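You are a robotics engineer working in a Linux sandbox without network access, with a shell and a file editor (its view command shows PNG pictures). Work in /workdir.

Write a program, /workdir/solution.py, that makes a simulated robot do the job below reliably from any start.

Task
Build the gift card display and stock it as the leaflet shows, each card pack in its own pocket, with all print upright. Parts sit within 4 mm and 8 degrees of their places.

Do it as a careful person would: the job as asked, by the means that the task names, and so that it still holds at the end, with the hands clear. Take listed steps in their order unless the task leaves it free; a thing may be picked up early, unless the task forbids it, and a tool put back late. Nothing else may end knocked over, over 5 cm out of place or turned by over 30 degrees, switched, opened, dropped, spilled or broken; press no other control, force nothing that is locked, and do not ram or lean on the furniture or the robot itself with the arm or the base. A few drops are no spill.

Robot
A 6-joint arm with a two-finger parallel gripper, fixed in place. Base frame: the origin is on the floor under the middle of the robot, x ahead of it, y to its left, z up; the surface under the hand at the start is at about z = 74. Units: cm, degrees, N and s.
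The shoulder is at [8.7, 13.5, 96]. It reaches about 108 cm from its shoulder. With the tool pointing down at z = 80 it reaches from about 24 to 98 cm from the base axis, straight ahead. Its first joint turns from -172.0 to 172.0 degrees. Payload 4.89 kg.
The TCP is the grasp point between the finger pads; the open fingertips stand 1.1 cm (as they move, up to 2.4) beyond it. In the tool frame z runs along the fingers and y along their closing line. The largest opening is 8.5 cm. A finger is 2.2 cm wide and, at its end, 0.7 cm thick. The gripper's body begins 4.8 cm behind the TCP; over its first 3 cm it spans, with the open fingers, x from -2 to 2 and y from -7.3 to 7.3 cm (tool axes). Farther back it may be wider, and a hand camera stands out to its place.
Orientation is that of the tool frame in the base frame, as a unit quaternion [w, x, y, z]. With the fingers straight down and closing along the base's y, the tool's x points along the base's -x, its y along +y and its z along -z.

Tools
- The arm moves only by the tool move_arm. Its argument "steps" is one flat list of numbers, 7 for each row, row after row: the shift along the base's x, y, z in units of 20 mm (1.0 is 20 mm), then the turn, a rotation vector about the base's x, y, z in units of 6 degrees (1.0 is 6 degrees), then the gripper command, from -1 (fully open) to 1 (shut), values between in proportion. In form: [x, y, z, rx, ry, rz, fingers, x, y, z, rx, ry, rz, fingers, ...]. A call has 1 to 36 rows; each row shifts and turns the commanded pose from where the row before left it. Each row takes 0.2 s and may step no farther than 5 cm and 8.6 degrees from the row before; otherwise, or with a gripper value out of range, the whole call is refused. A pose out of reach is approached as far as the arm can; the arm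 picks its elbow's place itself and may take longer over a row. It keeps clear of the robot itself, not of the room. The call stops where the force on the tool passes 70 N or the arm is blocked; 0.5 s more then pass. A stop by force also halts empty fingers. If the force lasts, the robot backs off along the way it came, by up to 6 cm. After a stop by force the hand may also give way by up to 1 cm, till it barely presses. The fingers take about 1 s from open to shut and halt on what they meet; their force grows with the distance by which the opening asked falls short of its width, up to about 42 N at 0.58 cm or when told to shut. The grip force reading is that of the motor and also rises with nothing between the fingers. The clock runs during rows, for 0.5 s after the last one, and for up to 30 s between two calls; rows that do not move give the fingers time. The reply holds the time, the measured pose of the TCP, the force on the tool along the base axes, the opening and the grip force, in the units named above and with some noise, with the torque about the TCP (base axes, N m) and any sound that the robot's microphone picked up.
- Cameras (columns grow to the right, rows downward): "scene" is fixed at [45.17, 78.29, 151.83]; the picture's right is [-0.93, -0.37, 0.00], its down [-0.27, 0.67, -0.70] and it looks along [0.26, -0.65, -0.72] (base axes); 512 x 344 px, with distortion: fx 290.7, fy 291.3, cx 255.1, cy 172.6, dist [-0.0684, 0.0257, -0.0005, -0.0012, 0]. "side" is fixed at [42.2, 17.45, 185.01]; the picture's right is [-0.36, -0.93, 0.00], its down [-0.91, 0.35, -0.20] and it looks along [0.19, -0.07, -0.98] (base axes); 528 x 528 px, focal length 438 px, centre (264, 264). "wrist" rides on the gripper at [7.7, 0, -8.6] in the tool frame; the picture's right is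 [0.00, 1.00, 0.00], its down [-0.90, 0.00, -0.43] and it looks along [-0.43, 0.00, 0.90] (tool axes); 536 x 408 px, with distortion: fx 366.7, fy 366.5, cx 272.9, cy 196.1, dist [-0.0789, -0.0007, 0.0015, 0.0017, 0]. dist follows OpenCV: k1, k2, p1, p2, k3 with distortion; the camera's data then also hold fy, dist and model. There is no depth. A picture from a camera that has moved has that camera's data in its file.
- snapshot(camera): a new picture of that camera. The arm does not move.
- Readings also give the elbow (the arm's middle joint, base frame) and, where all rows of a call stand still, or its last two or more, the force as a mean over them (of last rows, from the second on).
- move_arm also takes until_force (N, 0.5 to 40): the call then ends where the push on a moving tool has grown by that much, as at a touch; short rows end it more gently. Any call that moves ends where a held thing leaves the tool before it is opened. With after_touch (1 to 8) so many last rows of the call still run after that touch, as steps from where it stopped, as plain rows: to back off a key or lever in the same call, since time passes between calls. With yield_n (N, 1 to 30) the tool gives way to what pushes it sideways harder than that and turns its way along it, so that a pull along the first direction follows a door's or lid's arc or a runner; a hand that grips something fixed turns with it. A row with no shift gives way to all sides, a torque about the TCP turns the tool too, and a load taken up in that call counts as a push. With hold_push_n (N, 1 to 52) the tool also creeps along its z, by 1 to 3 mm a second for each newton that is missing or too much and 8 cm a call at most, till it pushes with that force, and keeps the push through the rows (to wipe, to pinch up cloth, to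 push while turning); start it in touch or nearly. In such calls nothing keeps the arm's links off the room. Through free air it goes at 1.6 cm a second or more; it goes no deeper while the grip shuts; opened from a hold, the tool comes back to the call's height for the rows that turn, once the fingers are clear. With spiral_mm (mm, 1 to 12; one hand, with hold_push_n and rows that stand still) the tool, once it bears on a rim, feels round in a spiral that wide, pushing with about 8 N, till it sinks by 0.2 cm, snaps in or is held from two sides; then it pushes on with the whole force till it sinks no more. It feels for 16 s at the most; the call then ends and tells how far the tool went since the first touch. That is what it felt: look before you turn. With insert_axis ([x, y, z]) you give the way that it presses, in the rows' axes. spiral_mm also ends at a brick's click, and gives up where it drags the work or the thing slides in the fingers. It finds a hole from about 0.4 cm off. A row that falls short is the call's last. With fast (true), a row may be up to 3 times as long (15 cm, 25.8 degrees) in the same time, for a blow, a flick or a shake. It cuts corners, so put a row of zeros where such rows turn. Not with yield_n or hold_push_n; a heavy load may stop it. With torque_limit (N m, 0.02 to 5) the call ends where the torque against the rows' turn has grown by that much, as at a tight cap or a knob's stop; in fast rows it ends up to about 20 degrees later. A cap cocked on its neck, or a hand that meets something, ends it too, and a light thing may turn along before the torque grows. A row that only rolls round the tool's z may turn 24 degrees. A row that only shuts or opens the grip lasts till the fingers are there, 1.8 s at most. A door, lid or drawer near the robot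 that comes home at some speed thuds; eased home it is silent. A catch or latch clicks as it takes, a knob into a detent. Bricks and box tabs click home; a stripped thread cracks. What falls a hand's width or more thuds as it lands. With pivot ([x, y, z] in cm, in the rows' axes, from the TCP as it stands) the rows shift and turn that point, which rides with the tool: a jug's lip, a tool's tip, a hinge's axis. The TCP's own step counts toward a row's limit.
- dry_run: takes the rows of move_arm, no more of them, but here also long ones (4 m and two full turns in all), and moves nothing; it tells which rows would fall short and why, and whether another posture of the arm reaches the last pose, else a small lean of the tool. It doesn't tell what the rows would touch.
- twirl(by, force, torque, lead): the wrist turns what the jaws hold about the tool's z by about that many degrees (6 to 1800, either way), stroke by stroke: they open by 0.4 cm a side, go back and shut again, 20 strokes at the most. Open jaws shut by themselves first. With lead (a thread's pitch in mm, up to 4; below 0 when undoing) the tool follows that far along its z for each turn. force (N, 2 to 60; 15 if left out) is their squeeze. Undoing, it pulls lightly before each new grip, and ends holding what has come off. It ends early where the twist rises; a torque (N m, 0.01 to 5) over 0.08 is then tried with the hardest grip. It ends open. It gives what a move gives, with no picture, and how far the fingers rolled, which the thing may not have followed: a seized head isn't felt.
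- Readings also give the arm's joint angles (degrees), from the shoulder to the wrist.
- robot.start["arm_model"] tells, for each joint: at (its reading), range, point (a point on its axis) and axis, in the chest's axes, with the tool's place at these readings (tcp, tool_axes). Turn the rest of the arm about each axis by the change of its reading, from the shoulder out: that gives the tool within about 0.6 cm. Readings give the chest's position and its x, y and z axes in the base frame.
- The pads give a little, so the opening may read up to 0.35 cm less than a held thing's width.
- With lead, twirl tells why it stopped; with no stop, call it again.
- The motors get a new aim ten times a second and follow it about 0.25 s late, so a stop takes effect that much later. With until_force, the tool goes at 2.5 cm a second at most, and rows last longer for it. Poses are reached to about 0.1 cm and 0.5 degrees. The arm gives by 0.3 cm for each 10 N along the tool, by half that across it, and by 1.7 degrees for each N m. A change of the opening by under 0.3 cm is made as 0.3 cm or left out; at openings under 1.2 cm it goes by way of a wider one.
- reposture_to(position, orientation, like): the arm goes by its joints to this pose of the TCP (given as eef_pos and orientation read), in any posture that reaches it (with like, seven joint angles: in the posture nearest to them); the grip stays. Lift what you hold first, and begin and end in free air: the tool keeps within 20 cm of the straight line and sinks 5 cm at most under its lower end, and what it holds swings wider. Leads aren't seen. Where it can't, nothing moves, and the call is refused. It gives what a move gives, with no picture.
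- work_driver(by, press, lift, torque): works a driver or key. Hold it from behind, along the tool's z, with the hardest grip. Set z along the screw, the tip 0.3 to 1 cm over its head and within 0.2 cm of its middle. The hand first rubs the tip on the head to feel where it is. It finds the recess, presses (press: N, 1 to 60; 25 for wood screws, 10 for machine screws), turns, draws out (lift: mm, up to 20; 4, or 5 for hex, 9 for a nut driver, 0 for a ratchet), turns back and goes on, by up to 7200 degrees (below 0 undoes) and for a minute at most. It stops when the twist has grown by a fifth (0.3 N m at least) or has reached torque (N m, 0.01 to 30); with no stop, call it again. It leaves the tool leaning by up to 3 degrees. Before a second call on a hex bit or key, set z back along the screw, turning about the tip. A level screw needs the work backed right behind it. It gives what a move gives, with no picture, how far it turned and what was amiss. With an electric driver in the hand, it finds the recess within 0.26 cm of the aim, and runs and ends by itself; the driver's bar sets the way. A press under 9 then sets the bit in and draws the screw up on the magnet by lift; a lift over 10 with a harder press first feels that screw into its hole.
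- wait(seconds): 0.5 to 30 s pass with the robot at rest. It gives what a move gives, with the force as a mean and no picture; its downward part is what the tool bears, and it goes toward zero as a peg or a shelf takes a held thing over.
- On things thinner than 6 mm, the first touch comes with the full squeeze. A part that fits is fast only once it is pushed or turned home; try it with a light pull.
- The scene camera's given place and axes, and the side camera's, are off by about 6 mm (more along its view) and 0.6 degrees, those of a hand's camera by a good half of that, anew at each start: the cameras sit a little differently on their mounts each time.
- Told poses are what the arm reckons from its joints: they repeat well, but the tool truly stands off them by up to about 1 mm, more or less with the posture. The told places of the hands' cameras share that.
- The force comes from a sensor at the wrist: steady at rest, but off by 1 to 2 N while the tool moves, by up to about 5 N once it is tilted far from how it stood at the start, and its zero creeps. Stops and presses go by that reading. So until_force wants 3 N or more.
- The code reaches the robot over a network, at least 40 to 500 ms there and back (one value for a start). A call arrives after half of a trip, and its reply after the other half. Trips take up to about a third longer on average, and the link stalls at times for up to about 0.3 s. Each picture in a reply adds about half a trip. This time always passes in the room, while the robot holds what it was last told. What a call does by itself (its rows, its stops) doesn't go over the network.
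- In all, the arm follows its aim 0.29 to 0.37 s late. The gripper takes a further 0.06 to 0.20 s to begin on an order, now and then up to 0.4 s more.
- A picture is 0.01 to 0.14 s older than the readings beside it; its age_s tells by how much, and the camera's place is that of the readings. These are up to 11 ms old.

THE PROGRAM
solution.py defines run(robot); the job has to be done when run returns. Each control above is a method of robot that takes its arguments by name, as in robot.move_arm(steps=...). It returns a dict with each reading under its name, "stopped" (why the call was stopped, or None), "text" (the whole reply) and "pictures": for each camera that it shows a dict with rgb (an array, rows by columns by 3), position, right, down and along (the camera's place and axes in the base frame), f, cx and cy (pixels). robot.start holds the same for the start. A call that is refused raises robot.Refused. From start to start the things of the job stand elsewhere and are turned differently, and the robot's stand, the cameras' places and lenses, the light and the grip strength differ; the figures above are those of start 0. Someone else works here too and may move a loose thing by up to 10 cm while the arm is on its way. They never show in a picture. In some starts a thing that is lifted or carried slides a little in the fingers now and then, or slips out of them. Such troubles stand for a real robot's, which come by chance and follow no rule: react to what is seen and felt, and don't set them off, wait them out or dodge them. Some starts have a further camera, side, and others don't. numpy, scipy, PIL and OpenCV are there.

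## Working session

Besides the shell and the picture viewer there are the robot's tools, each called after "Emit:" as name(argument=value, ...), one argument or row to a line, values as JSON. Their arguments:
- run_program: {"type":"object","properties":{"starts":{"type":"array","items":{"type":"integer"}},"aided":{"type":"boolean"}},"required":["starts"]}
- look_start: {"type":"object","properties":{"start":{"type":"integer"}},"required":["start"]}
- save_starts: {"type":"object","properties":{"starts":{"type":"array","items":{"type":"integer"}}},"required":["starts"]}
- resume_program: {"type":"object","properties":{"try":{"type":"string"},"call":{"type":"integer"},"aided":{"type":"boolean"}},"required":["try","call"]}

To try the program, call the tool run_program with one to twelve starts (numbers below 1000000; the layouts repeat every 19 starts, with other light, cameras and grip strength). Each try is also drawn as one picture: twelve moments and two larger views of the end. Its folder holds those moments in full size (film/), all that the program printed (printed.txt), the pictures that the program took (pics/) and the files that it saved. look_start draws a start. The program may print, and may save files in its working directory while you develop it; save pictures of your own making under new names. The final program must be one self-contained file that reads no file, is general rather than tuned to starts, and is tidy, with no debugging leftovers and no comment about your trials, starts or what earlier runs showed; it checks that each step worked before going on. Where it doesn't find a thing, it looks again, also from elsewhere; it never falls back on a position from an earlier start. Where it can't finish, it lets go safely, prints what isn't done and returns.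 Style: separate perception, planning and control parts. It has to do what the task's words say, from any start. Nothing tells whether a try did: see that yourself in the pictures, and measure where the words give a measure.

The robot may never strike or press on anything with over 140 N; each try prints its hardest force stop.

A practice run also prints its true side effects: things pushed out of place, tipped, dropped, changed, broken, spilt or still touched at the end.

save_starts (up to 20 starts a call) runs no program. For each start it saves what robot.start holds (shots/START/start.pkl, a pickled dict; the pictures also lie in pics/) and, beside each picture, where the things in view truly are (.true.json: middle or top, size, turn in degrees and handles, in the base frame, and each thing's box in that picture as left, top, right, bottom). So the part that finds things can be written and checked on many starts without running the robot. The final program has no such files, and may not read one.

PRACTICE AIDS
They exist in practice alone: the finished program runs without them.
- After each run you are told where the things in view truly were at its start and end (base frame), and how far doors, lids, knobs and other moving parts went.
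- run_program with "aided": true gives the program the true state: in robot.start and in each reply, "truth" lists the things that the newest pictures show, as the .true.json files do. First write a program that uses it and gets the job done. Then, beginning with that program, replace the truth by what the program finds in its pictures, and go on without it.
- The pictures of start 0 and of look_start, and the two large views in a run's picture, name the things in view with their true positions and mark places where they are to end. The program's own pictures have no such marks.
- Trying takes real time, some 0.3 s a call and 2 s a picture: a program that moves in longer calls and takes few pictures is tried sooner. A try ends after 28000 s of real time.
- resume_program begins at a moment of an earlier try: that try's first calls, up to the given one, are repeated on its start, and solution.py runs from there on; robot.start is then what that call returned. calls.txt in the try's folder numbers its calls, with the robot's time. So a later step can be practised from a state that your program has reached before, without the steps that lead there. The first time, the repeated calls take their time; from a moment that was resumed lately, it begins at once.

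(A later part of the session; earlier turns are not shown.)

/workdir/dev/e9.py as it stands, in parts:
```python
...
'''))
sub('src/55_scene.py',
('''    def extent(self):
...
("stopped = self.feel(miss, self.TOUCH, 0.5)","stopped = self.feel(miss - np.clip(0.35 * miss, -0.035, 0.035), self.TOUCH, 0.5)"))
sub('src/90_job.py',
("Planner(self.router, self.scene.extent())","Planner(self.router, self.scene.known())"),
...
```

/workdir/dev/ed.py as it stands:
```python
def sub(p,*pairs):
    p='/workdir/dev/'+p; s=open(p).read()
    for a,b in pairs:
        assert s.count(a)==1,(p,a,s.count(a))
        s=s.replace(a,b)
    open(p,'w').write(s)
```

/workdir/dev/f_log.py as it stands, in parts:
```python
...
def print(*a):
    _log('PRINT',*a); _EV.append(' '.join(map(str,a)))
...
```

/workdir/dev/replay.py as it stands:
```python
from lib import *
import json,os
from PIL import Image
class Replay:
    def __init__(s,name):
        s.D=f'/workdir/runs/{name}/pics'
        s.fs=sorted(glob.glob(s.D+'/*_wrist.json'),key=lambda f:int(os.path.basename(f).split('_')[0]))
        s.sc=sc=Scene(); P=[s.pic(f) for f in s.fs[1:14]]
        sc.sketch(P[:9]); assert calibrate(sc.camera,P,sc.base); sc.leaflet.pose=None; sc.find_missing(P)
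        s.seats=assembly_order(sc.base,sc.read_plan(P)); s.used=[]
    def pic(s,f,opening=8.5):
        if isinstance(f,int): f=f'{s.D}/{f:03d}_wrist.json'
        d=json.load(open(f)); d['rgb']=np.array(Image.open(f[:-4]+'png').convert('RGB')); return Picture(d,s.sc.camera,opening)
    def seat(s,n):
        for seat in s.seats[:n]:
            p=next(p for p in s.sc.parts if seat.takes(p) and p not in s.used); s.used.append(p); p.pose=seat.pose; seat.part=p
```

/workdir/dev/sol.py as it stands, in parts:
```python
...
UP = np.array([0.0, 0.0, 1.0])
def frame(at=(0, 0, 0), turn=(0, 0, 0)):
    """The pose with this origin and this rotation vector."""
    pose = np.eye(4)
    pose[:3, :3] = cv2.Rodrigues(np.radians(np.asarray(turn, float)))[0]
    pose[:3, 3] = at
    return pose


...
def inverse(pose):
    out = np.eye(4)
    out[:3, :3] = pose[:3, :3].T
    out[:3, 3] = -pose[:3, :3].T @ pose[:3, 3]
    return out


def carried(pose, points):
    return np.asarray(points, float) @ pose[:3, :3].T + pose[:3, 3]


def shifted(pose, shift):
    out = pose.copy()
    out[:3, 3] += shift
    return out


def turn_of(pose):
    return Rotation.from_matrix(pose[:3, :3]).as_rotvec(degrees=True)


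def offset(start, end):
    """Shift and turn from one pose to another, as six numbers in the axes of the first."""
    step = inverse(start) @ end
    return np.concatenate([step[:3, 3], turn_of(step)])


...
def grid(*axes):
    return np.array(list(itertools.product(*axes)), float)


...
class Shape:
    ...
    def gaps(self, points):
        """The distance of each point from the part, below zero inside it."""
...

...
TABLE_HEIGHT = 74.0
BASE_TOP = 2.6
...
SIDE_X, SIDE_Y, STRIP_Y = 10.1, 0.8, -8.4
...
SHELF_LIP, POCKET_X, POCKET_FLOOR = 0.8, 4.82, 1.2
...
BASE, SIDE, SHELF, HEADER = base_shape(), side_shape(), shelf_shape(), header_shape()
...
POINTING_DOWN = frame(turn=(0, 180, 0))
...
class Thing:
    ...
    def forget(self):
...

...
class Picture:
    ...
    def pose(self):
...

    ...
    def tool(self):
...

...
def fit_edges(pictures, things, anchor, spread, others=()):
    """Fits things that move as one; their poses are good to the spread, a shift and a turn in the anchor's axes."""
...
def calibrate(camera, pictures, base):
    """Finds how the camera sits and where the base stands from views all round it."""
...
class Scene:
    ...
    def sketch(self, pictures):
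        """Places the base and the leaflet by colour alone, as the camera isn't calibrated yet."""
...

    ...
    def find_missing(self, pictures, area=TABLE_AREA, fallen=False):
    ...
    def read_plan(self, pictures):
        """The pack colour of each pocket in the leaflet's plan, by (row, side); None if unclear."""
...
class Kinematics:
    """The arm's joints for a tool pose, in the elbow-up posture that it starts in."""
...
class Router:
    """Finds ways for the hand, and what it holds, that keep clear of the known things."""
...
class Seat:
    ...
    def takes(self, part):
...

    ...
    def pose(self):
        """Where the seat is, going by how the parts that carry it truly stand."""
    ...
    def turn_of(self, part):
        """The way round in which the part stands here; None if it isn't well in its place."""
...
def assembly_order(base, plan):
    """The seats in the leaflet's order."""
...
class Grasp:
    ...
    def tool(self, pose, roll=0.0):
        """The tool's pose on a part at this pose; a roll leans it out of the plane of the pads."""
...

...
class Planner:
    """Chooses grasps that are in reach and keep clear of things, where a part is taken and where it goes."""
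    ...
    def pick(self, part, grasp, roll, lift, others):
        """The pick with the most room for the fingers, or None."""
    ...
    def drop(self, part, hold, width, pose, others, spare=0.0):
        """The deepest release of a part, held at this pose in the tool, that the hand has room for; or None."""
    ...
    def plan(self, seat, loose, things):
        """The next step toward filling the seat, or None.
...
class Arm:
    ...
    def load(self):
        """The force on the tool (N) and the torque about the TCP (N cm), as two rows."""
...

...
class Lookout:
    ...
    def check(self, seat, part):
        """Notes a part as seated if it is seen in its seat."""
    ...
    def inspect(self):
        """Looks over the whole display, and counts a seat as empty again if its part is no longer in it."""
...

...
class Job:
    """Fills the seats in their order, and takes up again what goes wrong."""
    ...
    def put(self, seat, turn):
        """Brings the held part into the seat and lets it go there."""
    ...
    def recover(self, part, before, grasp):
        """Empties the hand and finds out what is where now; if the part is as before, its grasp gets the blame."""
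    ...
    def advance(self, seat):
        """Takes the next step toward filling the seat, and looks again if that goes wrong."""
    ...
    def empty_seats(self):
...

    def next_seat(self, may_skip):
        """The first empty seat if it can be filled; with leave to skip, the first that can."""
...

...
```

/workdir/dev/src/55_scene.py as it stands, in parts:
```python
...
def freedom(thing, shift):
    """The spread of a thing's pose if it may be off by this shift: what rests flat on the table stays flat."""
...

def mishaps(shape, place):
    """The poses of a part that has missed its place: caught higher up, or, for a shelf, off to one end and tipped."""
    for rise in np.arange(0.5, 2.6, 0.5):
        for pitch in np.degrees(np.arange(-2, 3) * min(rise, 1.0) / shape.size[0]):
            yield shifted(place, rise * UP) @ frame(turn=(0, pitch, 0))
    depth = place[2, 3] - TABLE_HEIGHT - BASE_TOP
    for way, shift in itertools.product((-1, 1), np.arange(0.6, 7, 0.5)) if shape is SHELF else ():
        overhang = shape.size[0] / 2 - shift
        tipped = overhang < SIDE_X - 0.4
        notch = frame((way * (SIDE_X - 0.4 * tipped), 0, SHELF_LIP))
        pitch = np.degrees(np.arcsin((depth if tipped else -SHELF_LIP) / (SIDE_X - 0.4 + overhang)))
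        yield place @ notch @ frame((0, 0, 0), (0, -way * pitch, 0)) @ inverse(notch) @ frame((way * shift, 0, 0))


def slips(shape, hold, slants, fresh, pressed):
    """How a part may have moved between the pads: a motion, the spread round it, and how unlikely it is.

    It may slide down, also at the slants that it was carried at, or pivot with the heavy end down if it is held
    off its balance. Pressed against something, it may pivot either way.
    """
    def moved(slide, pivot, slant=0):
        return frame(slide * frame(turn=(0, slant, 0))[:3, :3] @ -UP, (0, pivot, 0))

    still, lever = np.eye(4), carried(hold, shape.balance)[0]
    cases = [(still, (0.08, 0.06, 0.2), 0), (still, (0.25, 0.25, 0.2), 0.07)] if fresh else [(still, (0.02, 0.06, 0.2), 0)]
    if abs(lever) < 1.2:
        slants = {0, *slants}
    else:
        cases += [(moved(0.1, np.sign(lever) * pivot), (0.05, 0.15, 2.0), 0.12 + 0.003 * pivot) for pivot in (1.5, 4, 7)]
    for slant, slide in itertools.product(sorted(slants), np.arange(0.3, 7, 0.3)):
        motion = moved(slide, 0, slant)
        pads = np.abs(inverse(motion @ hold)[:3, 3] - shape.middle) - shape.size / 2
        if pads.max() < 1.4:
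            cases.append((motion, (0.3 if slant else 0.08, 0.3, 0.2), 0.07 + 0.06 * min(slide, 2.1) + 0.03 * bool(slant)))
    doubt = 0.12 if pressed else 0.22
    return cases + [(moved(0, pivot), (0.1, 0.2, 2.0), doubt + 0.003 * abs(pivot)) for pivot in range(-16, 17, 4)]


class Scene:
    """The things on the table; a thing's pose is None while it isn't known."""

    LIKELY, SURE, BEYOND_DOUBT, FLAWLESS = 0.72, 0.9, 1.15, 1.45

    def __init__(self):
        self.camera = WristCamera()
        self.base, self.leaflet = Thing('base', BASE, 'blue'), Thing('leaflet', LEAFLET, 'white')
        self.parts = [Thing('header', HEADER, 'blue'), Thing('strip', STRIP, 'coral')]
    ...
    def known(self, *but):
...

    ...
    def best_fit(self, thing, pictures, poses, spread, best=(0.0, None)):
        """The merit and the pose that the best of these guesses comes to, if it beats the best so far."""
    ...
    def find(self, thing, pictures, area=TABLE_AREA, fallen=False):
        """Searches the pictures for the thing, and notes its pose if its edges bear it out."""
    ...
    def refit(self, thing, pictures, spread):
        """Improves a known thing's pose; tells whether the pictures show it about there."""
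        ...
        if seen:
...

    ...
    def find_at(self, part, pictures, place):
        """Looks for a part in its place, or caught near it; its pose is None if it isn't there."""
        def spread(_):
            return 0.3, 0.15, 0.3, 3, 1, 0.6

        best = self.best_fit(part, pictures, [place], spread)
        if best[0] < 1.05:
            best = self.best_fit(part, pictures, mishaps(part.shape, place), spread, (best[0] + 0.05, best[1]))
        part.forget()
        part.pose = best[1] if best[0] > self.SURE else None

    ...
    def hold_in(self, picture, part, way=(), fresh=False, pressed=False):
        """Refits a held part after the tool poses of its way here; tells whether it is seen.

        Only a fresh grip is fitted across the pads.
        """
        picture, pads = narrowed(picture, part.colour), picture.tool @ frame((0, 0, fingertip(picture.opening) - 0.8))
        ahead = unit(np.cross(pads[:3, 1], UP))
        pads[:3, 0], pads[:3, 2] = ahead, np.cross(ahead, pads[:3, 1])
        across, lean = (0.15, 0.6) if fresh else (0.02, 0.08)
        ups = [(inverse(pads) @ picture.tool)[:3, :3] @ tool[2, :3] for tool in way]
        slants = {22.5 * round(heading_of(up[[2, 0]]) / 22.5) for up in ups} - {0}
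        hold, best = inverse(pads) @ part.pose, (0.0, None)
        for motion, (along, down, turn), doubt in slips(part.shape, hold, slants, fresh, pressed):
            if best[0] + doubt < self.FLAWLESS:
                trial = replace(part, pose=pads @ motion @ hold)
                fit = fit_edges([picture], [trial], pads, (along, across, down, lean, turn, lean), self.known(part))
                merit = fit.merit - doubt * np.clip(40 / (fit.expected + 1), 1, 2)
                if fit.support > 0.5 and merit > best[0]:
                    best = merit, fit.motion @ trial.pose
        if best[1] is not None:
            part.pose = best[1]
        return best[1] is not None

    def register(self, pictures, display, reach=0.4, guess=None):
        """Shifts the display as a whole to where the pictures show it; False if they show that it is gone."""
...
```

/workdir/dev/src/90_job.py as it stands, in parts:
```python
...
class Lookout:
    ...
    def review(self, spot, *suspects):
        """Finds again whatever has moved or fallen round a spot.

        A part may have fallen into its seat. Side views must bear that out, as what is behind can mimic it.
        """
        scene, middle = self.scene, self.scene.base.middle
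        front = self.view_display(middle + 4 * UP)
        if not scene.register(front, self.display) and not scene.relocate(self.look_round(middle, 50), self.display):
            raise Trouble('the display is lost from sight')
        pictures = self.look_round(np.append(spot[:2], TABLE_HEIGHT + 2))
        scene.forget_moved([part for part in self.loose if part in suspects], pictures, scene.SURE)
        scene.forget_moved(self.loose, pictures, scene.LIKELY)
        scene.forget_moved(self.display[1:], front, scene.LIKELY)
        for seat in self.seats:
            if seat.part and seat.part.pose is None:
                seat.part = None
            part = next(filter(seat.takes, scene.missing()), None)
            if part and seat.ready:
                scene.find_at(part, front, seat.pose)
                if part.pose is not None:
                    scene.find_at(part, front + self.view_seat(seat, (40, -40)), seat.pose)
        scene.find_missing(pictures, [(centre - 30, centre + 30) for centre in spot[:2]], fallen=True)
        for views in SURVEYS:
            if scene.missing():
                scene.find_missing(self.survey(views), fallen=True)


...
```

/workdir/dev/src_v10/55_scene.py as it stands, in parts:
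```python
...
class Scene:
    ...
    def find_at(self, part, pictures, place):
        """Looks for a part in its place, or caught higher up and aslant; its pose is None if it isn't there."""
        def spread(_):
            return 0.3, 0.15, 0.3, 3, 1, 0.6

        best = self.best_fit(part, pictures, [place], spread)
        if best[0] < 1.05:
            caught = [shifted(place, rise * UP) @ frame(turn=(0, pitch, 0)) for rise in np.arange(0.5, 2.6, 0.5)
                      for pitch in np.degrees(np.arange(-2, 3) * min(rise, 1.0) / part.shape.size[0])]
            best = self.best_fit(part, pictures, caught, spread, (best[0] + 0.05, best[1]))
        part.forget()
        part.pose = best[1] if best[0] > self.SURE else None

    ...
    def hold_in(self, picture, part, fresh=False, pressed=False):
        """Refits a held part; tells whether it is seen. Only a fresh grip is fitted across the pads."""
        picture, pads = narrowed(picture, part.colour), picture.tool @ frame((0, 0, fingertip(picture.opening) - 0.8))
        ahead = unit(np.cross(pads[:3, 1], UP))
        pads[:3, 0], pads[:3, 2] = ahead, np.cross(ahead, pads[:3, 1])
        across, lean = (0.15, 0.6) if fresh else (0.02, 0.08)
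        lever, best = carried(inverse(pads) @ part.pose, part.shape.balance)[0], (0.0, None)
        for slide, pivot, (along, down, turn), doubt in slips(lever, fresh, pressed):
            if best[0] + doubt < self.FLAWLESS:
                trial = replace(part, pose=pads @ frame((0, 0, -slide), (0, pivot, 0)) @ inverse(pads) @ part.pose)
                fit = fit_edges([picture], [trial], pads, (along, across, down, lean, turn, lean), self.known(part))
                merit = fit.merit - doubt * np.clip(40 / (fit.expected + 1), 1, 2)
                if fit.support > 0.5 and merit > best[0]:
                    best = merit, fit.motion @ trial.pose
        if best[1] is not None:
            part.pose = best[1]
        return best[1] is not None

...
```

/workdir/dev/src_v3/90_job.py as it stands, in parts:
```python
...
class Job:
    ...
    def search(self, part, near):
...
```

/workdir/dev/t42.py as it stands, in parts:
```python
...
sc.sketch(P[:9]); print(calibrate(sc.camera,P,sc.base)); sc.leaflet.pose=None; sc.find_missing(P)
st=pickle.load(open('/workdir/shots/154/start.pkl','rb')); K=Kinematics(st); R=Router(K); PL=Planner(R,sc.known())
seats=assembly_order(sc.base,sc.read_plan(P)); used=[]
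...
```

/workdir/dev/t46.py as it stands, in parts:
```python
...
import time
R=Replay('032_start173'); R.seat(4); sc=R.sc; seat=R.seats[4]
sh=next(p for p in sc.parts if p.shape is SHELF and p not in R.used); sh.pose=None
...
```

```bash
cd /workdir/dev && cat src/70_planner.py | sed -n 1,380p
```

```text
# ======================================================================================
# Planning: seats, grasps and transfers
# ======================================================================================

@dataclass(eq=False)
class Seat:
    """A place for a part: its pose in the base's frame, or in the robot's if it isn't in the display."""
    name: str
    shape: Shape
    local: np.ndarray
    base: Thing = None
    supports: list = field(default_factory=list)
    colour: str = None
    part: Thing = None
    detour: float = 0.0

    def takes(self, part):
        return part.shape is self.shape and self.colour in (None, part.colour)

    @property
    def ready(self):
        return not self.part and all(support.part for support in self.supports)

    @property
    def turns(self):
        """The ways round in which a part may sit here."""
        return [np.eye(4), HALF_TURN] if self.base and self.shape in (SHELF, PACK) else [np.eye(4)]

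    @property
    def pose(self):
        """Where the seat is, going by how the parts that carry it truly stand."""
        nominal, drifts = self.base.pose @ self.local if self.base else self.local, []
        for support in self.supports:
            if support.part:
                ideal = self.base.pose @ support.local
                touch = np.clip(carried(inverse(ideal), nominal[:3, 3]), support.shape.low, support.shape.high)
                drifts.append(carried(support.part.pose, touch) - carried(ideal, touch))
        return shifted(nominal, np.mean(drifts, axis=0) * (1, 1, 0)) if drifts else nominal

    def turn_of(self, part):
        """The way round in which the part stands here; None if it isn't well in its place."""
        for turn in self.turns if self.takes(part) and part.pose is not None else ():
            centre = frame(self.shape.middle)
            miss = offset(self.pose @ centre, part.pose @ turn @ centre)
            if np.linalg.norm(miss[:3]) < 0.35 and np.linalg.norm(miss[3:]) < 5:
                return turn
        return None


def assembly_order(base, plan):
    """The seats in the leaflet's order."""
    names = {-1: 'left', 1: 'right'}
    sides = [Seat(f'{names[way]} side', SIDE, frame((way * SIDE_X, SIDE_Y, SLOT_FLOOR), 90 * UP), base)
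             for way in names]
    shelves = [Seat(f'shelf {row + 1}', SHELF, frame((0, SIDE_Y + x, SLOT_FLOOR + floor - SHELF_LIP)), base, sides)
               for row, (x, floor) in enumerate(NOTCHES)]
    packs = [Seat(f'{plan[row, way]} pack', PACK, shelves[row].local @ frame((way * POCKET_X, 0, POCKET_FLOOR)),
                  base, [shelves[row]], plan[row, way]) for row in (2, 1, 0) for way in names]
    header = Seat('header', HEADER, frame((0, SIDE_Y + FORK_X, SLOT_FLOOR + FORK_FLOOR - HEADER_TAB)), base, sides)
    return [*sides, *shelves, *packs, header, Seat('strip', STRIP, frame((0, STRIP_Y, SLOT_FLOOR)), base)]


@dataclass(eq=False)
class Grasp:
    """The frame of the fingertips in a part's own frame, and the width that they close on."""
    tips: np.ndarray
    width: float
    cost: float

    def tool(self, pose, roll=0.0):
        """The tool's pose on a part at this pose; a roll leans it out of the plane of the pads."""
        return pose @ self.tips @ frame((0, 0, -0.5), (roll, 0, 0)) @ frame((0, 0, 0.5 - fingertip(self.width)))

    @property
    def hold(self):
        return inverse(self.tool(np.eye(4)))

    def squared(self, hold):
        """A part's pose in the tool once the pads have drawn it into their plane."""
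        step = offset(np.eye(4), hold @ inverse(self.hold)) * (1, 0, 1, 0, 1, 0)
        return frame(step[:3], step[3:]) @ self.hold


def face_grasps(shape):
    """Grasps on the two broad faces. The camera is on the side of the near end; pitch leans the hand that way."""
    half, top = shape.size[0] / 2, shape.size[2]
    if shape is SIDE:
        spots = [(way, x, z, pitch, cost + (way > 0) * 0.5) for way in (-1, 1)
                 for pitch in (0, 15, 30, 45, 60, -15, -30)
                 for x, z, cost in ((1.65, 7.9, 0), (6.4, 11.9, 1.5), (-3.15, 5.2, 2))]
    elif shape is SHELF:
        spots = [(way, x, 1.2, pitch, abs(x) / 4) for way in (-1, 1) for x in (0, -3, 3, -6, 6)
                 for pitch in (0, 15, 30, -15, -30, -45)]
    elif shape is PACK:
        spots = [(way, way * x, top - 1.6, pitch, abs(x) / 2) for way in (-1, 1) for x in (0, 2.6, -2.6)
                 for pitch in (0, 15, 30, 45, 60, -15, -30, -45)]
    else:
        depth = 3.0 if shape is HEADER else 0.9
        ends = (6.5, 0), (6, 15), (5, 30), (4, 45), (3.5, 60), (3.2, 72), (7, -15), (7, -30), (9, -45), (3, 0)
        spots = [(way, way * (half - end), top - depth - max(pitch, 0) / 80, pitch, 3 * (end == 3))
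                 for way in (-1, 1) for end, pitch in ends]
    return [Grasp(frame((x, 0, z), (0, way * pitch, 0)) @ frame(turn=(way > 0) * 180 * UP) @ POINTING_DOWN,
                  shape.size[1], cost) for way, x, z, pitch, cost in spots]


def edge_grasps(shape):
    """Grasps across a part that lies on either face, with the hand leaning to the end that is to come up."""
    x_axis, y_axis, _ = np.eye(3)
    if shape is SIDE:
        spots = [((4.185, 0, 8.6), 7.13, UP, 0.0), ((6.585, 0, 11.6), 2.33, UP, 0.5)]
    else:
        low, high = SHELF_LIP * (shape is SHELF), shape.size[2]
        spots = [((way * share * shape.size[0], 0, (low + high) / 2), high - low, way * x_axis, 4 * abs(share))
                 for way in (-1, 1) for share in (0, 0.15, 0.3, -0.15)]
    thin, found = shape.size[1] < 1, []
    for (spot, width, end, cost), face, lean, way in itertools.product(spots, (-1, 1), (45, 30, 18, 60, 0), (-1, 1)):
        sine, cosine = np.sin(np.radians(lean)), np.cos(np.radians(lean))
        along, closing = -(cosine * face * y_axis + sine * end), way * face * np.cross(y_axis, end)
        tips = frame(spot + face * y_axis * ((0.05 if thin else 0.25) + 1.1 * sine - shape.size[1] / 2))
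        tips[:3, :3] = np.column_stack([np.cross(closing, along), closing, along])
        found.append(Grasp(tips, width, 2 + cost + 0.5 * (way < 0) + (lean / 10 if thin else abs(lean - 40) / 30)))
    return found


@lru_cache(maxsize=None)
def grasps(shape):
    found = face_grasps(shape)
    if shape in (PACK, SHELF, STRIP):
        over = frame((0, 0, SHELF_LIP * (shape is SHELF))) @ flips(shape)[2]
        found += [replace(grasp, tips=over @ grasp.tips, cost=grasp.cost + 1) for grasp in found]
    return found if shape is HEADER else found + edge_grasps(shape)


@dataclass
class Pick:
    """How to take a part: the fingers come in with this opening, from this far back along the tool.

    Before that the hand stands off by a further shift to look.
    """
    grasp: Grasp
    roll: float
    opening: float
    back: float
    lift: float
    stand_off: np.ndarray = None

    def grip(self, part):
        return self.grasp.tool(part.pose, self.roll)

    def entry(self, part):
        return self.grip(part) @ frame((0, 0, -self.back))


@dataclass
class Drop:
    """How to set a part down: from the hover height to the release height, both over its place."""
    hover: float
    release: float
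    opening: float
    back: float
    in_slot: bool


@dataclass
class Transfer:
    part: Thing
    pick: Pick
    seat: Seat
    turn: np.ndarray


@dataclass
class Drag:
    """A lying part is to slide over the table by a shift, under fingertips that press on it."""
    part: Thing
    pick: Pick
    shift: np.ndarray


class Planner:
    """Chooses grasps that are in reach and keep clear of things, where a part is taken and where it goes."""

    ROOM, ARRIVAL, MOST_TILT, HIGHEST_RELEASE, SPARE = 0.22, 2.2, 91, 1.65, 3.0

    def __init__(self, router, things):
        """Takes the things as they are first found: what lies between them is surely table."""
        self.router, self.kinematics = router, router.kinematics
        points = np.vstack([carried(thing.pose, thing.shape.skin) for thing in things])[:, :2]
        self.table = np.array([points.min(0), points.max(0)])
        self.slots = {thing: thing.pose for thing in things if thing.racked}
        self.failures = Counter()

    def reaches(self, *tools):
        return self.kinematics.reaches(*tools, spare=self.SPARE)

    def way_out(self, tool, opening, part, others):
        """How far the open hand backs off to be clear of the part, and its least room on that way."""
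        hand = hand_spheres(round(opening, 1))
        back = next((back for back in np.arange(1.0, 20, 0.5)
                     if clearance(placed(tool @ frame((0, 0, -back)), hand_spheres(0.0)), [part]) > 0.8), 20.0)
        tools = [tool @ frame((0, 0, -step)) for step in np.linspace(0, back, 5)]
        if clearance(np.vstack([placed(step, hand) for step in tools]), [part]) < 0.1:
            return back, -1.0
        return back, self.router.room(tools, hand, others)

    @staticmethod
    def hover_height(shape, pose, others):
        """The height over its place from which a part comes between the things round it."""
        height = 7.0
        while height > 0.95:
            spare = clearance(skin_spheres(shape, shifted(pose, height * UP)), others) - 0.45
            if spare < 0:
                return height + 0.1
            height -= max(0.1, spare - spare % 0.1)
        return 1.0

    def stand_off(self, entry, opening, things):
        """The shift from the entry to a pose with room for the open hand and a free way in; None if there is none."""
        inward = unit((self.kinematics.origin - entry[:3, 3]) * (1, 1, 0))
        for pull, back, rise in itertools.product((0, 2, 5), (4, 7, 10, 14), (0, 3, 6)):
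            shift = pull * inward - back * entry[:3, 2] + rise * UP
            stand = shifted(entry, shift)
            if (self.reaches(stand) and self.router.room([stand], hand_spheres(FULL_OPENING), things) > 1.5
                    and self.router.room_along(stand, entry, hand_spheres(round(opening, 1)), things) > self.ROOM):
                return shift
        return None

    def pick(self, part, grasp, roll, lift, others):
        """The pick with the most room for the fingers, or None."""
        grip, options = grasp.tool(part.pose, roll), []
        if not self.reaches(grip, shifted(grip, lift * UP)):
            return None
        for slack in (2.0, 1.4, 0.9):
            opening = min(FULL_OPENING, grasp.width + slack + abs(roll) / 25)
            back, room = self.way_out(grip, opening, part, others)
            options.append((min(room, slack / 2), Pick(grasp, roll, opening, back, lift)))
        room, pick = max(options, key=lambda option: option[0])
        if room > self.ROOM:
            pick.stand_off = self.stand_off(pick.entry(part), pick.opening, [part, *others])
        return None if pick.stand_off is None else pick

    def drop(self, part, hold, width, pose, others, spare=0.0):
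        """The deepest release of a part, held at this pose in the tool, that the hand has room for; or None."""
        tool = pose @ inverse(hold)
        if not self.kinematics.reaches(tool, spare=spare):
            return None
        hover = self.hover_height(part.shape, pose, others)
        if not self.kinematics.reaches(shifted(tool, (hover + self.ARRIVAL + 0.8) * UP), spare=spare):
            return None
        in_slot = [(release, 0.7, self.ROOM - 0.07 * release) for release in np.arange(0, self.HIGHEST_RELEASE, 0.1)]
        for release, slack, need in in_slot if hover > 2 else ((0, 1.6, 0.8), (0, 0.7, self.ROOM)):
            opening = float(np.clip(width + slack, 1.3, FULL_OPENING))
            there = replace(part, pose=shifted(pose, release * UP))
            back, room = self.way_out(shifted(tool, release * UP), opening, there, others)
            if room > need:
                return Drop(hover, release, opening, back, hover > 2)
        return None

    def strain(self, tool):
        """What it costs to tilt the tool and to wind the wrist that far."""
        tilt = angle_between(tool[:3, 2], -UP)
        if tilt > self.MOST_TILT:
            return np.inf
        return tilt / 30 + max(0.0, tilt - 62) / 8 + abs(self.kinematics.attitude(tool)[3]) / 400

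    def ending(self, part, grasp, seats, others):
        """The cheapest of the seats for a part in this grasp, as (cost, seat, turn)."""
        goals = [(seat.detour + self.strain(grasp.tool(seat.pose @ turn)), seat, turn)
                 for seat in seats for turn in seat.turns]
        best = np.inf, None, None
        for cost, seat, turn in sorted(goals, key=lambda goal: goal[0]):
            drop = cost < best[0] and self.drop(part, grasp.hold, grasp.width, seat.pose @ turn, others, self.SPARE)
            if drop and cost + drop.release < best[0]:
                best = cost + drop.release, seat, turn
        return best

    def transfer(self, part, seats, others):
        """The best way to take the part and put it in one of the seats; None if there is none."""
        lift = self.hover_height(part.shape, part.pose, others)
        rolls = (0, 2, -2, 4, -4, 6, -6) if lift > 1.5 else (0, 6, -6, 11, -11, 16, -16, 22, -22)
        strains = [(grasp.cost + self.strain(grasp.tool(part.pose)) + 2 * self.failures[part, grasp], grasp)
                   for grasp in grasps(part.shape)]
        choices = [(cost + abs(roll) * 2 / rolls[1], grasp, roll) for cost, grasp in strains for roll in rolls]
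        endings, best = {}, (np.inf, None)
        for cost, grasp, roll in sorted(choices, key=lambda choice: choice[0]):
            if cost >= best[0]:
                break
            hopeful = grasp not in endings or cost + endings[grasp][0] < best[0]
            pick = hopeful and self.pick(part, grasp, roll, lift + 0.3, others)
            if pick:
                extra, seat, turn = endings[grasp] = endings.get(grasp) or self.ending(part, grasp, seats, others)
                if cost + extra < best[0]:
                    best = cost + extra, Transfer(part, pick, seat, turn)
        return best[1]

    def free_spots(self, part, others):
        """A few roomy spots on the table, at a handy distance from the robot."""
        margin = part.shape.size[0] / 2
        spots = grid(*(np.arange(low + margin, high - margin, 3) for low, high in self.table.T), [TABLE_HEIGHT])
        spots = spots[np.abs(np.linalg.norm((spots - self.kinematics.origin)[:, :2], axis=1) - 60) < 13]
        rooms = np.array([clearance(np.array([[*spot + 2 * UP, 0]]), others, 22.0) for spot in spots])
        merits, chosen = rooms - 0.08 * np.linalg.norm(spots - part.middle, axis=1), []
        for _ in range(3):
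            chosen.append(spots[merits.argmax()])
            merits[np.linalg.norm(spots - chosen[-1], axis=1) < 8] = -np.inf
        return chosen

    def stopovers(self, part, seat, others):
        """Places where a part can be put for a new grasp: upright if it can be, else on its end, else flat.

        Thin parts stand only in slots: the strip goes on its end into its seat, and from there into its rack.
        """
        upright, on_end = part.pose[2, 2] > 0.9, abs(part.pose[2, 0]) > 0.9
        ends = [] if upright or on_end else [(0, 90, 0), (0, -90, 0)]
        if part.shape in RACKS:
            turns = (np.eye(4), HALF_TURN) if part.shape is STRIP else ()
            if on_end and part in self.slots:
                return [Seat('rack', STRIP, self.slots[part] @ turn) for turn in turns]
            return [Seat('slot of the strip', STRIP, seat.local @ turn @ STRIP.rest(tilt), seat.base)
                    for turn in turns for tilt in ends]
        tilts = [(0, 0, 0), *ends, (90, 0, 0), (-90, 0, 0)][:1 if upright else None]
        return [Seat('free spot', part.shape, frame(spot, yaw * UP) @ part.shape.rest(tilt),
                     detour=rank + 20 * bool(tilt[1]) + 40 * bool(tilt[0]))
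                for rank, spot in enumerate(self.free_spots(part, others))
                for yaw in range(0, 360, 45) for tilt in tilts]

    def handiness(self, part, others):
        """How easy the part is to get at: the room round it, less its distance from where the arm works best."""
        reach = np.linalg.norm((part.middle - self.kinematics.origin)[:2])
        return clearance(skin_spheres(part.shape, part.pose), others, 15.0) - max(0.0, abs(reach - 56) - 6) / 3

    def presses(self, part, others):
        """The ways to set both fingertips on top of a lying part, astride its balance."""
        balance = carried(part.pose, part.shape.balance)
        top = balance + 20 * (1 - entries(balance + 20 * UP, [balance], part)[0]) * UP
        for turn in (90, -90) if top[2] < TABLE_HEIGHT + 4.5 else ():
            tips = frame(top, (heading_of(part.level[:3, 0]) + turn) * UP) @ POINTING_DOWN
            pick = Pick(Grasp(inverse(part.pose) @ tips, 5.0, 0.0), roll=0.0, opening=5.0, back=2.5, lift=0.0)
            pick.stand_off = self.stand_off(pick.entry(part), pick.opening, [part, *others])
            if pick.stand_off is not None:
                yield pick

    def drag(self, part, others):
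        """The straight slide that makes a lying part the handiest; None if none gains much."""
        need = np.clip(clearance(skin_spheres(part.shape, part.pose), others) - 0.1, -0.1, 0.5)
        best = self.handiness(part, others) + 2, None
        for pick, turn in itertools.product(self.presses(part, others), range(0, 360, 15)):
            for distance in np.arange(1.5, 34, 1.5):
                shift = distance * (part.level @ frame(turn=turn * UP))[:3, 0]
                moved = replace(part, pose=shifted(part.pose, shift))
                if (clearance(skin_spheres(part.shape, moved.pose), others) < need
                        or self.router.room([pick.grip(moved)], hand_spheres(pick.opening), others) < self.ROOM):
                    break
                merit = self.handiness(moved, others) - 0.05 * distance
                if merit > best[0] and (np.clip(moved.middle[:2], *self.table) == moved.middle[:2]).all():
                    best = merit, Drag(part, pick, shift)
        return best[1]

    def plan(self, seat, loose, things):
        """The next step toward filling the seat, or None.

        A part goes there directly, else to a stopover, else it is dragged into the open;
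        failing all that, a part that hems it in is moved away.
        """
        parts = sorted(filter(seat.takes, loose), key=lambda part: np.linalg.norm(part.middle - self.kinematics.origin))
        gaps = {other: clearance(skin_spheres(other.shape, other.pose), parts, 9.0) for other in loose
                if other not in parts and other.shape not in RACKS}
        neighbours = sorted((other for other in gaps if gaps[other] < 9.0), key=gaps.get)

        def direct(part, others):
            return self.transfer(part, [seat], others)

        def aside(part, others):
            return self.transfer(part, self.stopovers(part, seat, others), others)

        options = [*itertools.product((direct, aside, self.drag), parts), *itertools.product([aside], neighbours)]
        steps = (way(part, [thing for thing in things if thing is not part]) for way, part in options)
        return next(filter(None, steps), None)
```

```bash
cd /workdir/runs && python - <<'E'
import glob,re,collections,numpy as np
st=collections.defaultdict(list)
for f in sorted(glob.glob('0[23]*/log.txt')):
    for l in open(f):
        if l.startswith('hold_in:'):
            m=re.search(r'hold_in: (.*?) (True|False) (.*) sup ([\d.]+) weak ([\d.]+) of (\d+) n(\d+)',l)
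            if not m: print('??',l); continue
            k=m[1].split()[-1]; mer=float(m[4])+0.5*float(m[5]); st[k].append((mer,float(m[4]),int(m[6])))
            if m[2]=='False' or mer<0.85: print(f[:13],l.strip()[:170])
for k,v in st.items(): print(k,len(v),np.percentile(v,[0,1,5,50],axis=0).T.round(2).tolist())
E
```

```text
020_start116/ hold_in: header False [0. 0. 0. 0. 0. 0.] sup 0.59 weak 0.60 of 40 n76 (1.7s)
020_start116/ hold_in: strip False [0. 0. 0. 0. 0. 0.] sup 0.54 weak 0.56 of 39 n76 (1.1s)
021_start125/ hold_in: strip False [0. 0. 0. 0. 0. 0.] sup 0.46 weak 0.40 of 35 n13 (0.2s)
side 284 [[0.99, 1.11, 1.15, 1.3], [0.79, 0.81, 0.84, 0.9], [51.0, 51.0, 60.45, 74.0]]
shelf 416 [[0.94, 1.06, 1.12, 1.23], [0.73, 0.75, 0.81, 0.88], [23.0, 41.0, 107.0, 112.0]]
pack 810 [[0.95, 1.01, 1.09, 1.28], [0.62, 0.7, 0.75, 0.86], [11.0, 18.0, 25.0, 40.0]]
header 142 [[0.89, 0.94, 1.05, 1.28], [0.59, 0.63, 0.7, 0.85], [16.0, 16.41, 20.0, 33.5]]
strip 148 [[0.66, 0.87, 1.0, 1.35], [0.46, 0.57, 0.67, 0.9], [20.0, 21.47, 22.0, 35.0]]
```

```bash
cd /workdir/dev && cat f_resume.py; cat resume.txt; cat src/80_control.py; cat build.py
```

```text
# practice only: restores what the program knew at a call of an earlier try
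def _take_stock(self):
    name,upto=open('/workdir/dev/resume.txt').read().split()[:2]; fits=[]
    with open(f'/workdir/runs/{name}/rec.pkl','rb') as f:
        while True:
            try: x=pickle.load(f)
            except Exception: break
            if x[0]=='fit': fits.append(x[1:])
    sc=self.scene
    def restore(fit):
        n,kind,nm,pose,oth,ce,mo,was=fit
        sc.camera.error,sc.camera.mount,sc.camera.calibrated,sc.camera.sightings=ce,mo,True,50
        for t in [sc.base,sc.leaflet,*sc.racks,*sc.parts]: t.pose=None
        for nm,p in [(nm,pose),*oth]:
            if p is None: continue
            t=sc.racks[int(p[1,3]>0)] if nm=='rack' else next(t for t in [sc.base,sc.leaflet,*sc.parts] if t.name==nm and t.pose is None)
            t.pose=p
    restore(next(f for f in fits if f[1]=='refit' and f[2]=='side')); self._first=[copy(t) for t in sc.known()]; self._slots={t:t.pose for t in sc.known() if t.racked}
    restore([f for f in fits if f[0]<=int(upto)][-1])
    self.seats=assembly_order(sc.base,{(2,-1):'orange',(2,1):'blue',(1,-1):'purple',(1,1):'pink',(0,-1):'green',(0,1):'red'})
    for seat in self.seats: seat.part=next((p for p in sc.parts if seat.turn_of(p) is not None),None)
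    skip=open('/workdir/dev/resume.txt').read().split()[2:]
    self.seats=[s for s in self.seats if s.part or not any(k in s.name for k in skip)]
    self.hand.arm.grip(8.5); _REC.n+=40
    if any(s.part is None and not any(map(s.takes,self.loose)) for s in self.seats): self.review(sc.base.middle)
    _pi=Planner.__init__
    def init(p,router,things): _pi(p,router,self._first); p.slots=self._slots
    Planner.__init__=init
Lookout.take_stock=_take_stock
021_start120 116 pack header strip
# ======================================================================================
# Control: the arm
# ======================================================================================

class Trouble(Exception):
    """A step didn't go as planned."""


class Arm:
    """Moves the tool through poses, works the fingers and takes pictures."""

    MOST_ROWS, TOUCH = 36, 8

    def __init__(self, robot, kinematics, camera):
        self.robot, self.kinematics, self.camera = robot, kinematics, camera
        self.reading, self.asked = robot.start, FULL_OPENING

    @property
    def tool(self):
        w, x, y, z = self.reading['orientation']
        return frame(self.reading['eef_pos'], Rotation.from_quat([x, y, z, w]).as_rotvec(degrees=True))

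    @property
    def opening(self):
        return float(self.reading['width'])

    @property
    def load(self):
        """The force on the tool (N) and the torque about the TCP (N cm), as two rows."""
        return np.array([self.reading['ft_force'], self.reading['ft_torque']], float) * [[1], [100]]

    def run(self, poses, **options):
        """Goes through the poses, a row for each; returns why it stopped, if it did."""
        fingers = float(np.clip(1 - 2 * self.asked / FULL_OPENING, -1, 1))
        for first in range(0, len(poses), self.MOST_ROWS):
            aim, rows = self.tool, []
            for pose in poses[first:first + self.MOST_ROWS]:
                shift, turn = pose[:3, 3] - aim[:3, 3], turn_of(pose @ inverse(aim))
                excess = max(1.0, np.linalg.norm(shift) / 4.9, np.linalg.norm(turn) / 8.5)
                rows += [*(shift / excess / 2), *(turn / excess / 6), fingers]
                aim = frame(aim[:3, 3] + shift / excess, turn_of(frame(turn=turn / excess) @ aim))
            try:
                self.reading = self.robot.move_arm(steps=[float(value) for value in rows], **options)
            except self.robot.Refused as refusal:
                return f'refused: {refusal}'
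            miss = offset(aim, self.tool)
            if self.reading['stopped'] or np.linalg.norm(miss[:3]) > 1.0 or np.linalg.norm(miss[3:]) > 3:
                return self.reading['stopped'] or 'fell short'
        return None

    def eased(self, start, end, shift, turn):
        """Poses from start to end that speed up and slow down gently."""
        span = self.kinematics.span(start, end, shift, turn)
        if span < 0.005:
            return []
        count = int(np.ceil(span + 2)) if span > 0.5 else 2
        speeds = np.minimum(np.minimum(np.arange(count), np.arange(count)[::-1]) + 1, 3.0)
        return self.kinematics.between(start, end, np.cumsum(speeds) / speeds.sum())

    def follow(self, waypoints, shift=4.0, turn=8.0):
        """Goes straight from waypoint to waypoint; returns why it stopped, if it did."""
        poses, start = [], self.tool
        for waypoint in waypoints:
            leg = self.eased(start, waypoint, shift, turn)
            if poses and len(poses) + len(leg) >= self.MOST_ROWS:
                stopped, poses = self.run(poses), []
                if stopped:
                    return stopped
            poses, start = poses + leg, waypoint
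        return self.run(poses + [start])

    def slide(self, shift, step=1.0):
        """Shifts the tool without turning it; returns why it stopped, if it did."""
        return self.follow([shifted(self.tool, shift)], step)

    def feel(self, shift, force, step=0.3):
        """Shifts the tool slowly, or till it touches; returns why it stopped, if it did."""
        count = int(np.linalg.norm(shift) / step) + 1
        return self.run([shifted(self.tool, shift * (i + 1) / count) for i in range(count)], until_force=force)

    def creep(self, goal):
        """Goes straight to the goal, or till the tool touches; returns why it stopped, if it did."""
        return self.run(self.eased(self.tool, goal, 0.5, 2.0) + [goal], until_force=self.TOUCH)

    def rub(self, goal):
        """Goes straight to the goal while it presses lightly along the tool; returns why it stopped, if it did."""
        return self.run(self.eased(self.tool, goal, 1.1, 6.0) + [goal], hold_push_n=6)

    def align(self, hold, goal):
        """Brings a frame that rides with the tool to the goal, first in turn and then in place, or till it touches.

        A little of each miss is left, as that much is the arm's own scatter.
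        """
        for attempt in range(5):
            now = self.tool @ hold
            miss = goal[:3, 3] - now[:3, 3]
            if attempt < 3 and np.abs(turn_of(goal @ inverse(now))).max() > 0.33:
                stopped = self.creep(goal @ inverse(hold))
            elif np.linalg.norm(miss[:2]) > 0.05 or abs(miss[2]) > 0.15:
                stopped = self.feel(miss - np.clip(0.35 * miss, -0.035, 0.035), self.TOUCH, 0.5)
            else:
                break
            if stopped:
                return stopped
        return None

    def grip(self, opening):
        self.asked = opening
        return self.run([self.tool] * 2)

    def picture(self):
        picture = Picture(self.robot.snapshot(camera='wrist')['pictures']['wrist'], self.camera, self.opening)
        self.camera.note_mount(inverse(self.tool) @ picture.told)
        return picture


import glob,sys
src=''.join(open(f).read() for f in sorted(glob.glob('/workdir/dev/src/*.py')))
src=src.rstrip('\n')+'\n'
for f in sys.argv[1:]: src+='\n\n'+open(f'/workdir/dev/{f}').read()
open('/workdir/solution.py','w').write(src)
print(len(src.splitlines()),'lines')
```

```bash
cd /workdir/dev && cp src/55_scene.py /tmp/55_wip.py && cp src_v10/55_scene.py src_v10/90_job.py src/ && cat > e10.py <<'E'
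from ed import sub
s=open('src/55_scene.py').read()
a=s.index('def slips('); b=s.index('class Scene:')
s=s[:a]+'''def mishaps(shape, place):
    """The poses of a part that has missed its place: caught higher up or, for a shelf, off to one end and tipped."""
    for rise in np.arange(0.5, 2.6, 0.5):
        for pitch in np.degrees(np.arange(-2, 3) * min(rise, 1.0) / shape.size[0]):
            yield shifted(place, rise * UP) @ frame(turn=(0, pitch, 0))
    depth = place[2, 3] - TABLE_HEIGHT - BASE_TOP
    for way, shift in itertools.product((-1, 1), np.arange(0.6, 7, 0.5)) if shape is SHELF else ():
        overhang = shape.size[0] / 2 - shift
        tipped = overhang < SIDE_X - 0.4
        notch = frame((way * (SIDE_X - 0.4 * tipped), 0, SHELF_LIP))
        pitch = np.degrees(np.arcsin((depth if tipped else -SHELF_LIP) / (SIDE_X - 0.4 + overhang)))
        yield place @ notch @ frame(turn=(0, -way * pitch, 0)) @ inverse(notch) @ frame((way * shift, 0, 0))


def slips(shape, hold, fresh, pressed):
    """How a part may have moved between the pads: a shift, a pivot, the spread round them, and how unlikely that is.

    It may slide down or, if it is held off its balance, pivot with the heavy end down. Pressed against something,
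    it may pivot either way. Least likely is a long slide in any way that leaves it between the pads.
    """
    lever, still = carried(hold, shape.balance)[0], np.zeros(3)
    yield still, 0, (0.08 if fresh else 0.02, 0.06, 0.2), 0
    if fresh:
        yield still, 0, (0.25, 0.25, 0.2), 0.07
    if abs(lever) < 1.2:
        yield from ((-slide * UP, 0, (0.08, 0.3, 0.2), 0.07 + 0.06 * slide) for slide in np.arange(0.3, 2.2, 0.3))
    else:
        yield from ((-0.1 * UP, np.sign(lever) * pivot, (0.05, 0.15, 2), 0.12 + 0.003 * pivot) for pivot in (1.5, 4, 7))
    for pivot in range(-16, 17, 4):
        yield still, pivot, (0.1, 0.2, 2), (0.12 if pressed else 0.22) + 0.003 * abs(pivot)
    shifts = grid(np.arange(-7.2, 7.3, 0.6), [0], np.arange(-4.2, 0.7, 0.6))
    for shift in () if fresh else shifts[shape.gaps(carried(inverse(hold), -shifts)) < 1.0]:
        yield shift, 0, (0.35, 0.35, 3), 0.5


'''+s[b:]
open('src/55_scene.py','w').write(s)
sub('src/55_scene.py',
('''"""Looks for a part in its place, or caught higher up and aslant; its pose is None if it isn't there."""''','''"""Looks for a part in its place, or caught near it; its pose is None if it isn't there."""'''),
('''            caught = [shifted(place, rise * UP) @ frame(turn=(0, pitch, 0)) for rise in np.arange(0.5, 2.6, 0.5)
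                      for pitch in np.degrees(np.arange(-2, 3) * min(rise, 1.0) / part.shape.size[0])]
            best = self.best_fit(part, pictures, caught, spread, (best[0] + 0.05, best[1]))
''','''            best = self.best_fit(part, pictures, mishaps(part.shape, place), spread, (best[0] + 0.05, best[1]))
'''),
('''        lever, best = carried(inverse(pads) @ part.pose, part.shape.balance)[0], (0.0, None)
        for slide, pivot, (along, down, turn), doubt in slips(lever, fresh, pressed):
''','''        hold, best = inverse(pads) @ part.pose, (0.0, None)
        for shift, pivot, (along, down, turn), doubt in slips(part.shape, hold, fresh, pressed):
'''),
('''pose=pads @ frame((0, 0, -slide), (0, pivot, 0)) @ inverse(pads) @ part.pose)''','''pose=pads @ frame(shift, (0, pivot, 0)) @ hold)'''),
('''if fit.support > 0.5 and merit > best[0]:''','''if fit.support > max(0.5, 1.4 * doubt) and merit > best[0]:'''))
sub('src/90_job.py',
('''                scene.find_at(part, front, seat.pose)
''','''                scene.find_at(part, front + pictures, seat.pose)
'''))
E
PYTHONPATH=. python e10.py && cat > t44.py <<'E'
from replay import *
import time
R=Replay('032_start173'); R.seat(4); sc=R.sc; seat=R.seats[4]
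sh=next(p for p in sc.parts if p.shape is SHELF and p not in R.used); sh.pose=None
P=[R.pic(n) for n in (221,224,226)]
sc.find(sh,P,[(26,86),(10,70)],True); sc.refit(sh,[R.pic(228)],freedom(sh,0.8)); sc.refit(sh,[R.pic(231,4.6)],freedom(sh,0.5))
K=Kinematics(pickle.load(open('/workdir/shots/154/start.pkl','rb')))
p=R.pic(235,2.6); sh.pose=shifted(sh.pose,1.3*UP); b=sh.pose; print(sc.hold_in(p,sh,fresh=True),offset(b,sh.pose))
hold=inverse(p.tool)@sh.pose; last=p; ims=[]
for n in (239,241,244):
    p=R.pic(n,2.6); sh.pose=b=p.tool@hold; t=time.time()
    print(n,sc.hold_in(p,sh),offset(b,sh.pose),'centre',sh.middle,round(time.time()-t,1),round(fit_edges([p],[sh],sh.pose,(0.01,)*6).merit,2),round(fit_edges([p],[replace(sh,pose=b)],sh.pose,(0.01,)*6).merit,2)); hold=inverse(p.tool)@sh.pose
    if n==239:
        PL=Planner(Router(K),sc.known()); print([PL.drop(sh,hold,2.6,seat.pose@t,sc.known(sh)) for t in seat.turns])
for ns in ([251],[253,255],[259],[259,261,263,265],[259,253,255]):
    pics=[R.pic(n) for n in ns]; sh.pose=None; sc.register(pics,[sc.base]+R.used); t=time.time(); sc.find_at(sh,pics,seat.pose)
    print(ns,None if sh.pose is None else (sh.middle,sh.pose[2,:3],round(fit_edges(pics,[sh],sh.pose,(0.01,)*6,sc.known(sh)).merit,2)),round(time.time()-t,1))
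if sh.pose is not None:
    tr=PL.plan(seat,[p for p in sc.parts if p not in R.used],sc.known())
    print(tr and (tr.part.name,tr.seat.name,offset(POINTING_DOWN,tr.pick.grasp.tips),tr.pick.roll,tr.pick.opening,tr.pick.lift))
E
OMP_NUM_THREADS=1 python t44.py; awk 'length>120{print FILENAME": "FNR}' src/*.py
```

```text
True [-0.021 -0.012 -0.018 -0.026  0.036 -0.01 ]
239 True [ 4.072 -0.01  -0.311  0.003  2.927  0.007] centre [82.397  2.879 93.5  ] 5.1 1.2 0.28
[Drop(hover=np.float64(6.300000000000001), release=np.float64(0.1), opening=3.3, back=np.float64(4.0), in_slot=np.True_), Drop(hover=np.float64(6.300000000000001), release=np.float64(0.1), opening=3.3, back=np.float64(4.0), in_slot=np.True_)]
241 True [ 0.001 -0.002 -0.     0.005  0.007 -0.016] centre [82.41   2.888 91.479] 0.3 1.2 1.2
244 True [ 0.077 -0.009  0.24   0.015 -2.868 -0.054] centre [82.306  2.898 85.213] 5.3 1.18 0.5
[251] None 2.5
[253, 255] (array([82.258,  3.085, 82.79 ]), array([ 0.412, -0.005,  0.911]), np.float64(1.09)) 5.8
[259] (array([82.304,  3.678, 82.569]), array([ 0.401, -0.013,  0.916]), np.float64(0.91)) 2.2Traceback (most recent call last):
  File "/workdir/dev/t44.py", line 16, in <module>
    pics=[R.pic(n) for n in ns]; sh.pose=None; sc.register(pics,[sc.base]+R.used); t=time.time(); sc.find_at(sh,pics,seat.pose)
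          ~~~~~^^^
  File "/workdir/dev/replay.py", line 13, in pic
    d=json.load(open(f)); d['rgb']=np.array(Image.open(f[:-4]+'png').convert('RGB')); return Picture(d,s.sc.camera,opening)
                ~~~~^^^
FileNotFoundError: [Errno 2] No such file or directory: '/workdir/runs/032_start173/pics/261_wrist.json'
```

```bash
cd /workdir/dev && ls /workdir/runs/032_start173/pics | sort -n | tail -4; cat > f_173.py <<'E'
# practice only: rebuilds what the program knew from the pictures of an earlier try
import glob,json,os
from PIL import Image
def _work(self):
    D='/workdir/runs/032_start173/pics'; sc=self.scene; L=self.lookout
    fs=sorted(glob.glob(D+'/*_wrist.json'),key=lambda f:int(os.path.basename(f).split('_')[0]))
    def pic(f):
        d=json.load(open(f)); d['rgb']=np.array(Image.open(f[:-4]+'png').convert('RGB')); return Picture(d,sc.camera,8.5)
    P=[pic(f) for f in fs[1:14]]
    sc.sketch(P[:9]); calibrate(sc.camera,P,sc.base); sc.leaflet.pose=None; sc.find_missing(P)
    L.seats=assembly_order(sc.base,sc.read_plan(P)); used=[]
    self.planner=Planner(self.router,sc.known())
    for seat in L.seats[:5]:
        p=next(p for p in sc.parts if seat.takes(p) and p not in used); used.append(p); p.pose=seat.pose; seat.part=p
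    seat=L.seats[4]; sh=seat.part; seat.part=None; L.seats=L.seats[:7]
    if self.arm.opening<3:
        self.arm.asked=0.0
        h=np.array([[-0.866,0.003,-0.501,0.608],[-0.001,1.,0.008,0.016],[0.501,0.007,-0.866,3.442],[0,0,0,1]])
        self.hand.part,self.hand.hold=sh,frame(h[:3,3],turn_of(h)); sh.pose=self.arm.tool@self.hand.hold
        turn=max(seat.turns,key=lambda t:(seat.pose@t)[:3,0]@sh.pose[:3,0])
        self.put(seat,turn); self.hand.rise(); L.check(seat,sh)
    else:
        sh.forget(); self.recover(sh,seat.pose,None)
    while seat:=self.next_seat(False): self.advance(seat)
    L.inspect(); print('left',[s.name for s in self.empty_seats()])
Job.work=_work
E
python build.py f_log.py f_173.py
```

```text
522_wrist.json
522_wrist.png
524_wrist.json
524_wrist.png
2218 lines
```

Emit:
resume_program(
  try="032_start173",
  call=238,
)

```text
start 173: the program ran to its end; ended at 750 s after 92 calls; force stops 0; side effects: none; picture: runs/033_start173/film.png
truly, at the start (base frame, cm): stepped side middle [91.0, -24.0, 81.9], turned -105.0 degrees; stepped side middle [95.8, -25.3, 81.9], turned -105.0 degrees; card shelf middle [55.1, 30.8, 75.6], turned -150.0 degrees; card shelf middle [60.1, 8.1, 75.6], turned -103.0 degrees; card shelf middle [73.1, 33.5, 75.6], turned -73.0 degrees; green card pack middle [78.0, -11.5, 76.7], turned -151.0 degrees; red card pack middle [93.4, 16.3, 76.7], turned -113.0 degrees; purple card pack middle [59.0, -8.8, 76.7], turned 122.0 degrees; pink card pack middle [77.3, -20.3, 76.7], turned 105.0 degrees; orange card pack middle [90.2, -9.3, 76.7], turned -98.0 degrees; blue card pack middle [49.2, -27.4, 76.7], turned 98.0 degrees; orange strip middle [90.4, 39.7, 76.8], turned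 -86.0 degrees; header sign middle [94.7, 40.0, 79.8], turned -86.0 degrees
truly, at the end (base frame, cm): stepped side middle [78.3, 17.1, 82.1], turned 0.0 degrees; stepped side middle [78.2, -3.1, 82.1], turned 0.0 degrees; card shelf middle [72.8, 7.1, 78.8], turned -90.0 degrees; card shelf middle [82.4, 7.0, 85.2], turned 90.0 degrees; card shelf middle [77.6, 7.1, 82.0], turned -90.0 degrees; green card pack middle [78.0, -11.5, 76.7], turned -151.0 degrees; red card pack middle [93.4, 16.3, 76.7], turned -113.0 degrees; purple card pack middle [59.0, -8.8, 76.7], turned 122.0 degrees; pink card pack middle [77.3, -20.3, 76.7], turned 105.0 degrees; orange card pack middle [82.3, 11.7, 87.5], turned -90.0 degrees; blue card pack middle [82.4, 2.2, 87.5], turned 90.0 degrees; orange strip middle [90.4, 39.7, 76.8], turned -86.0 degrees; header sign middle [94.7, 40.0, 79.8], turned -86.0 degrees; display base middle [77.5, 7.0, 75.3], turned -90.0 degrees
1 troubles; The display is built and stocked.
```

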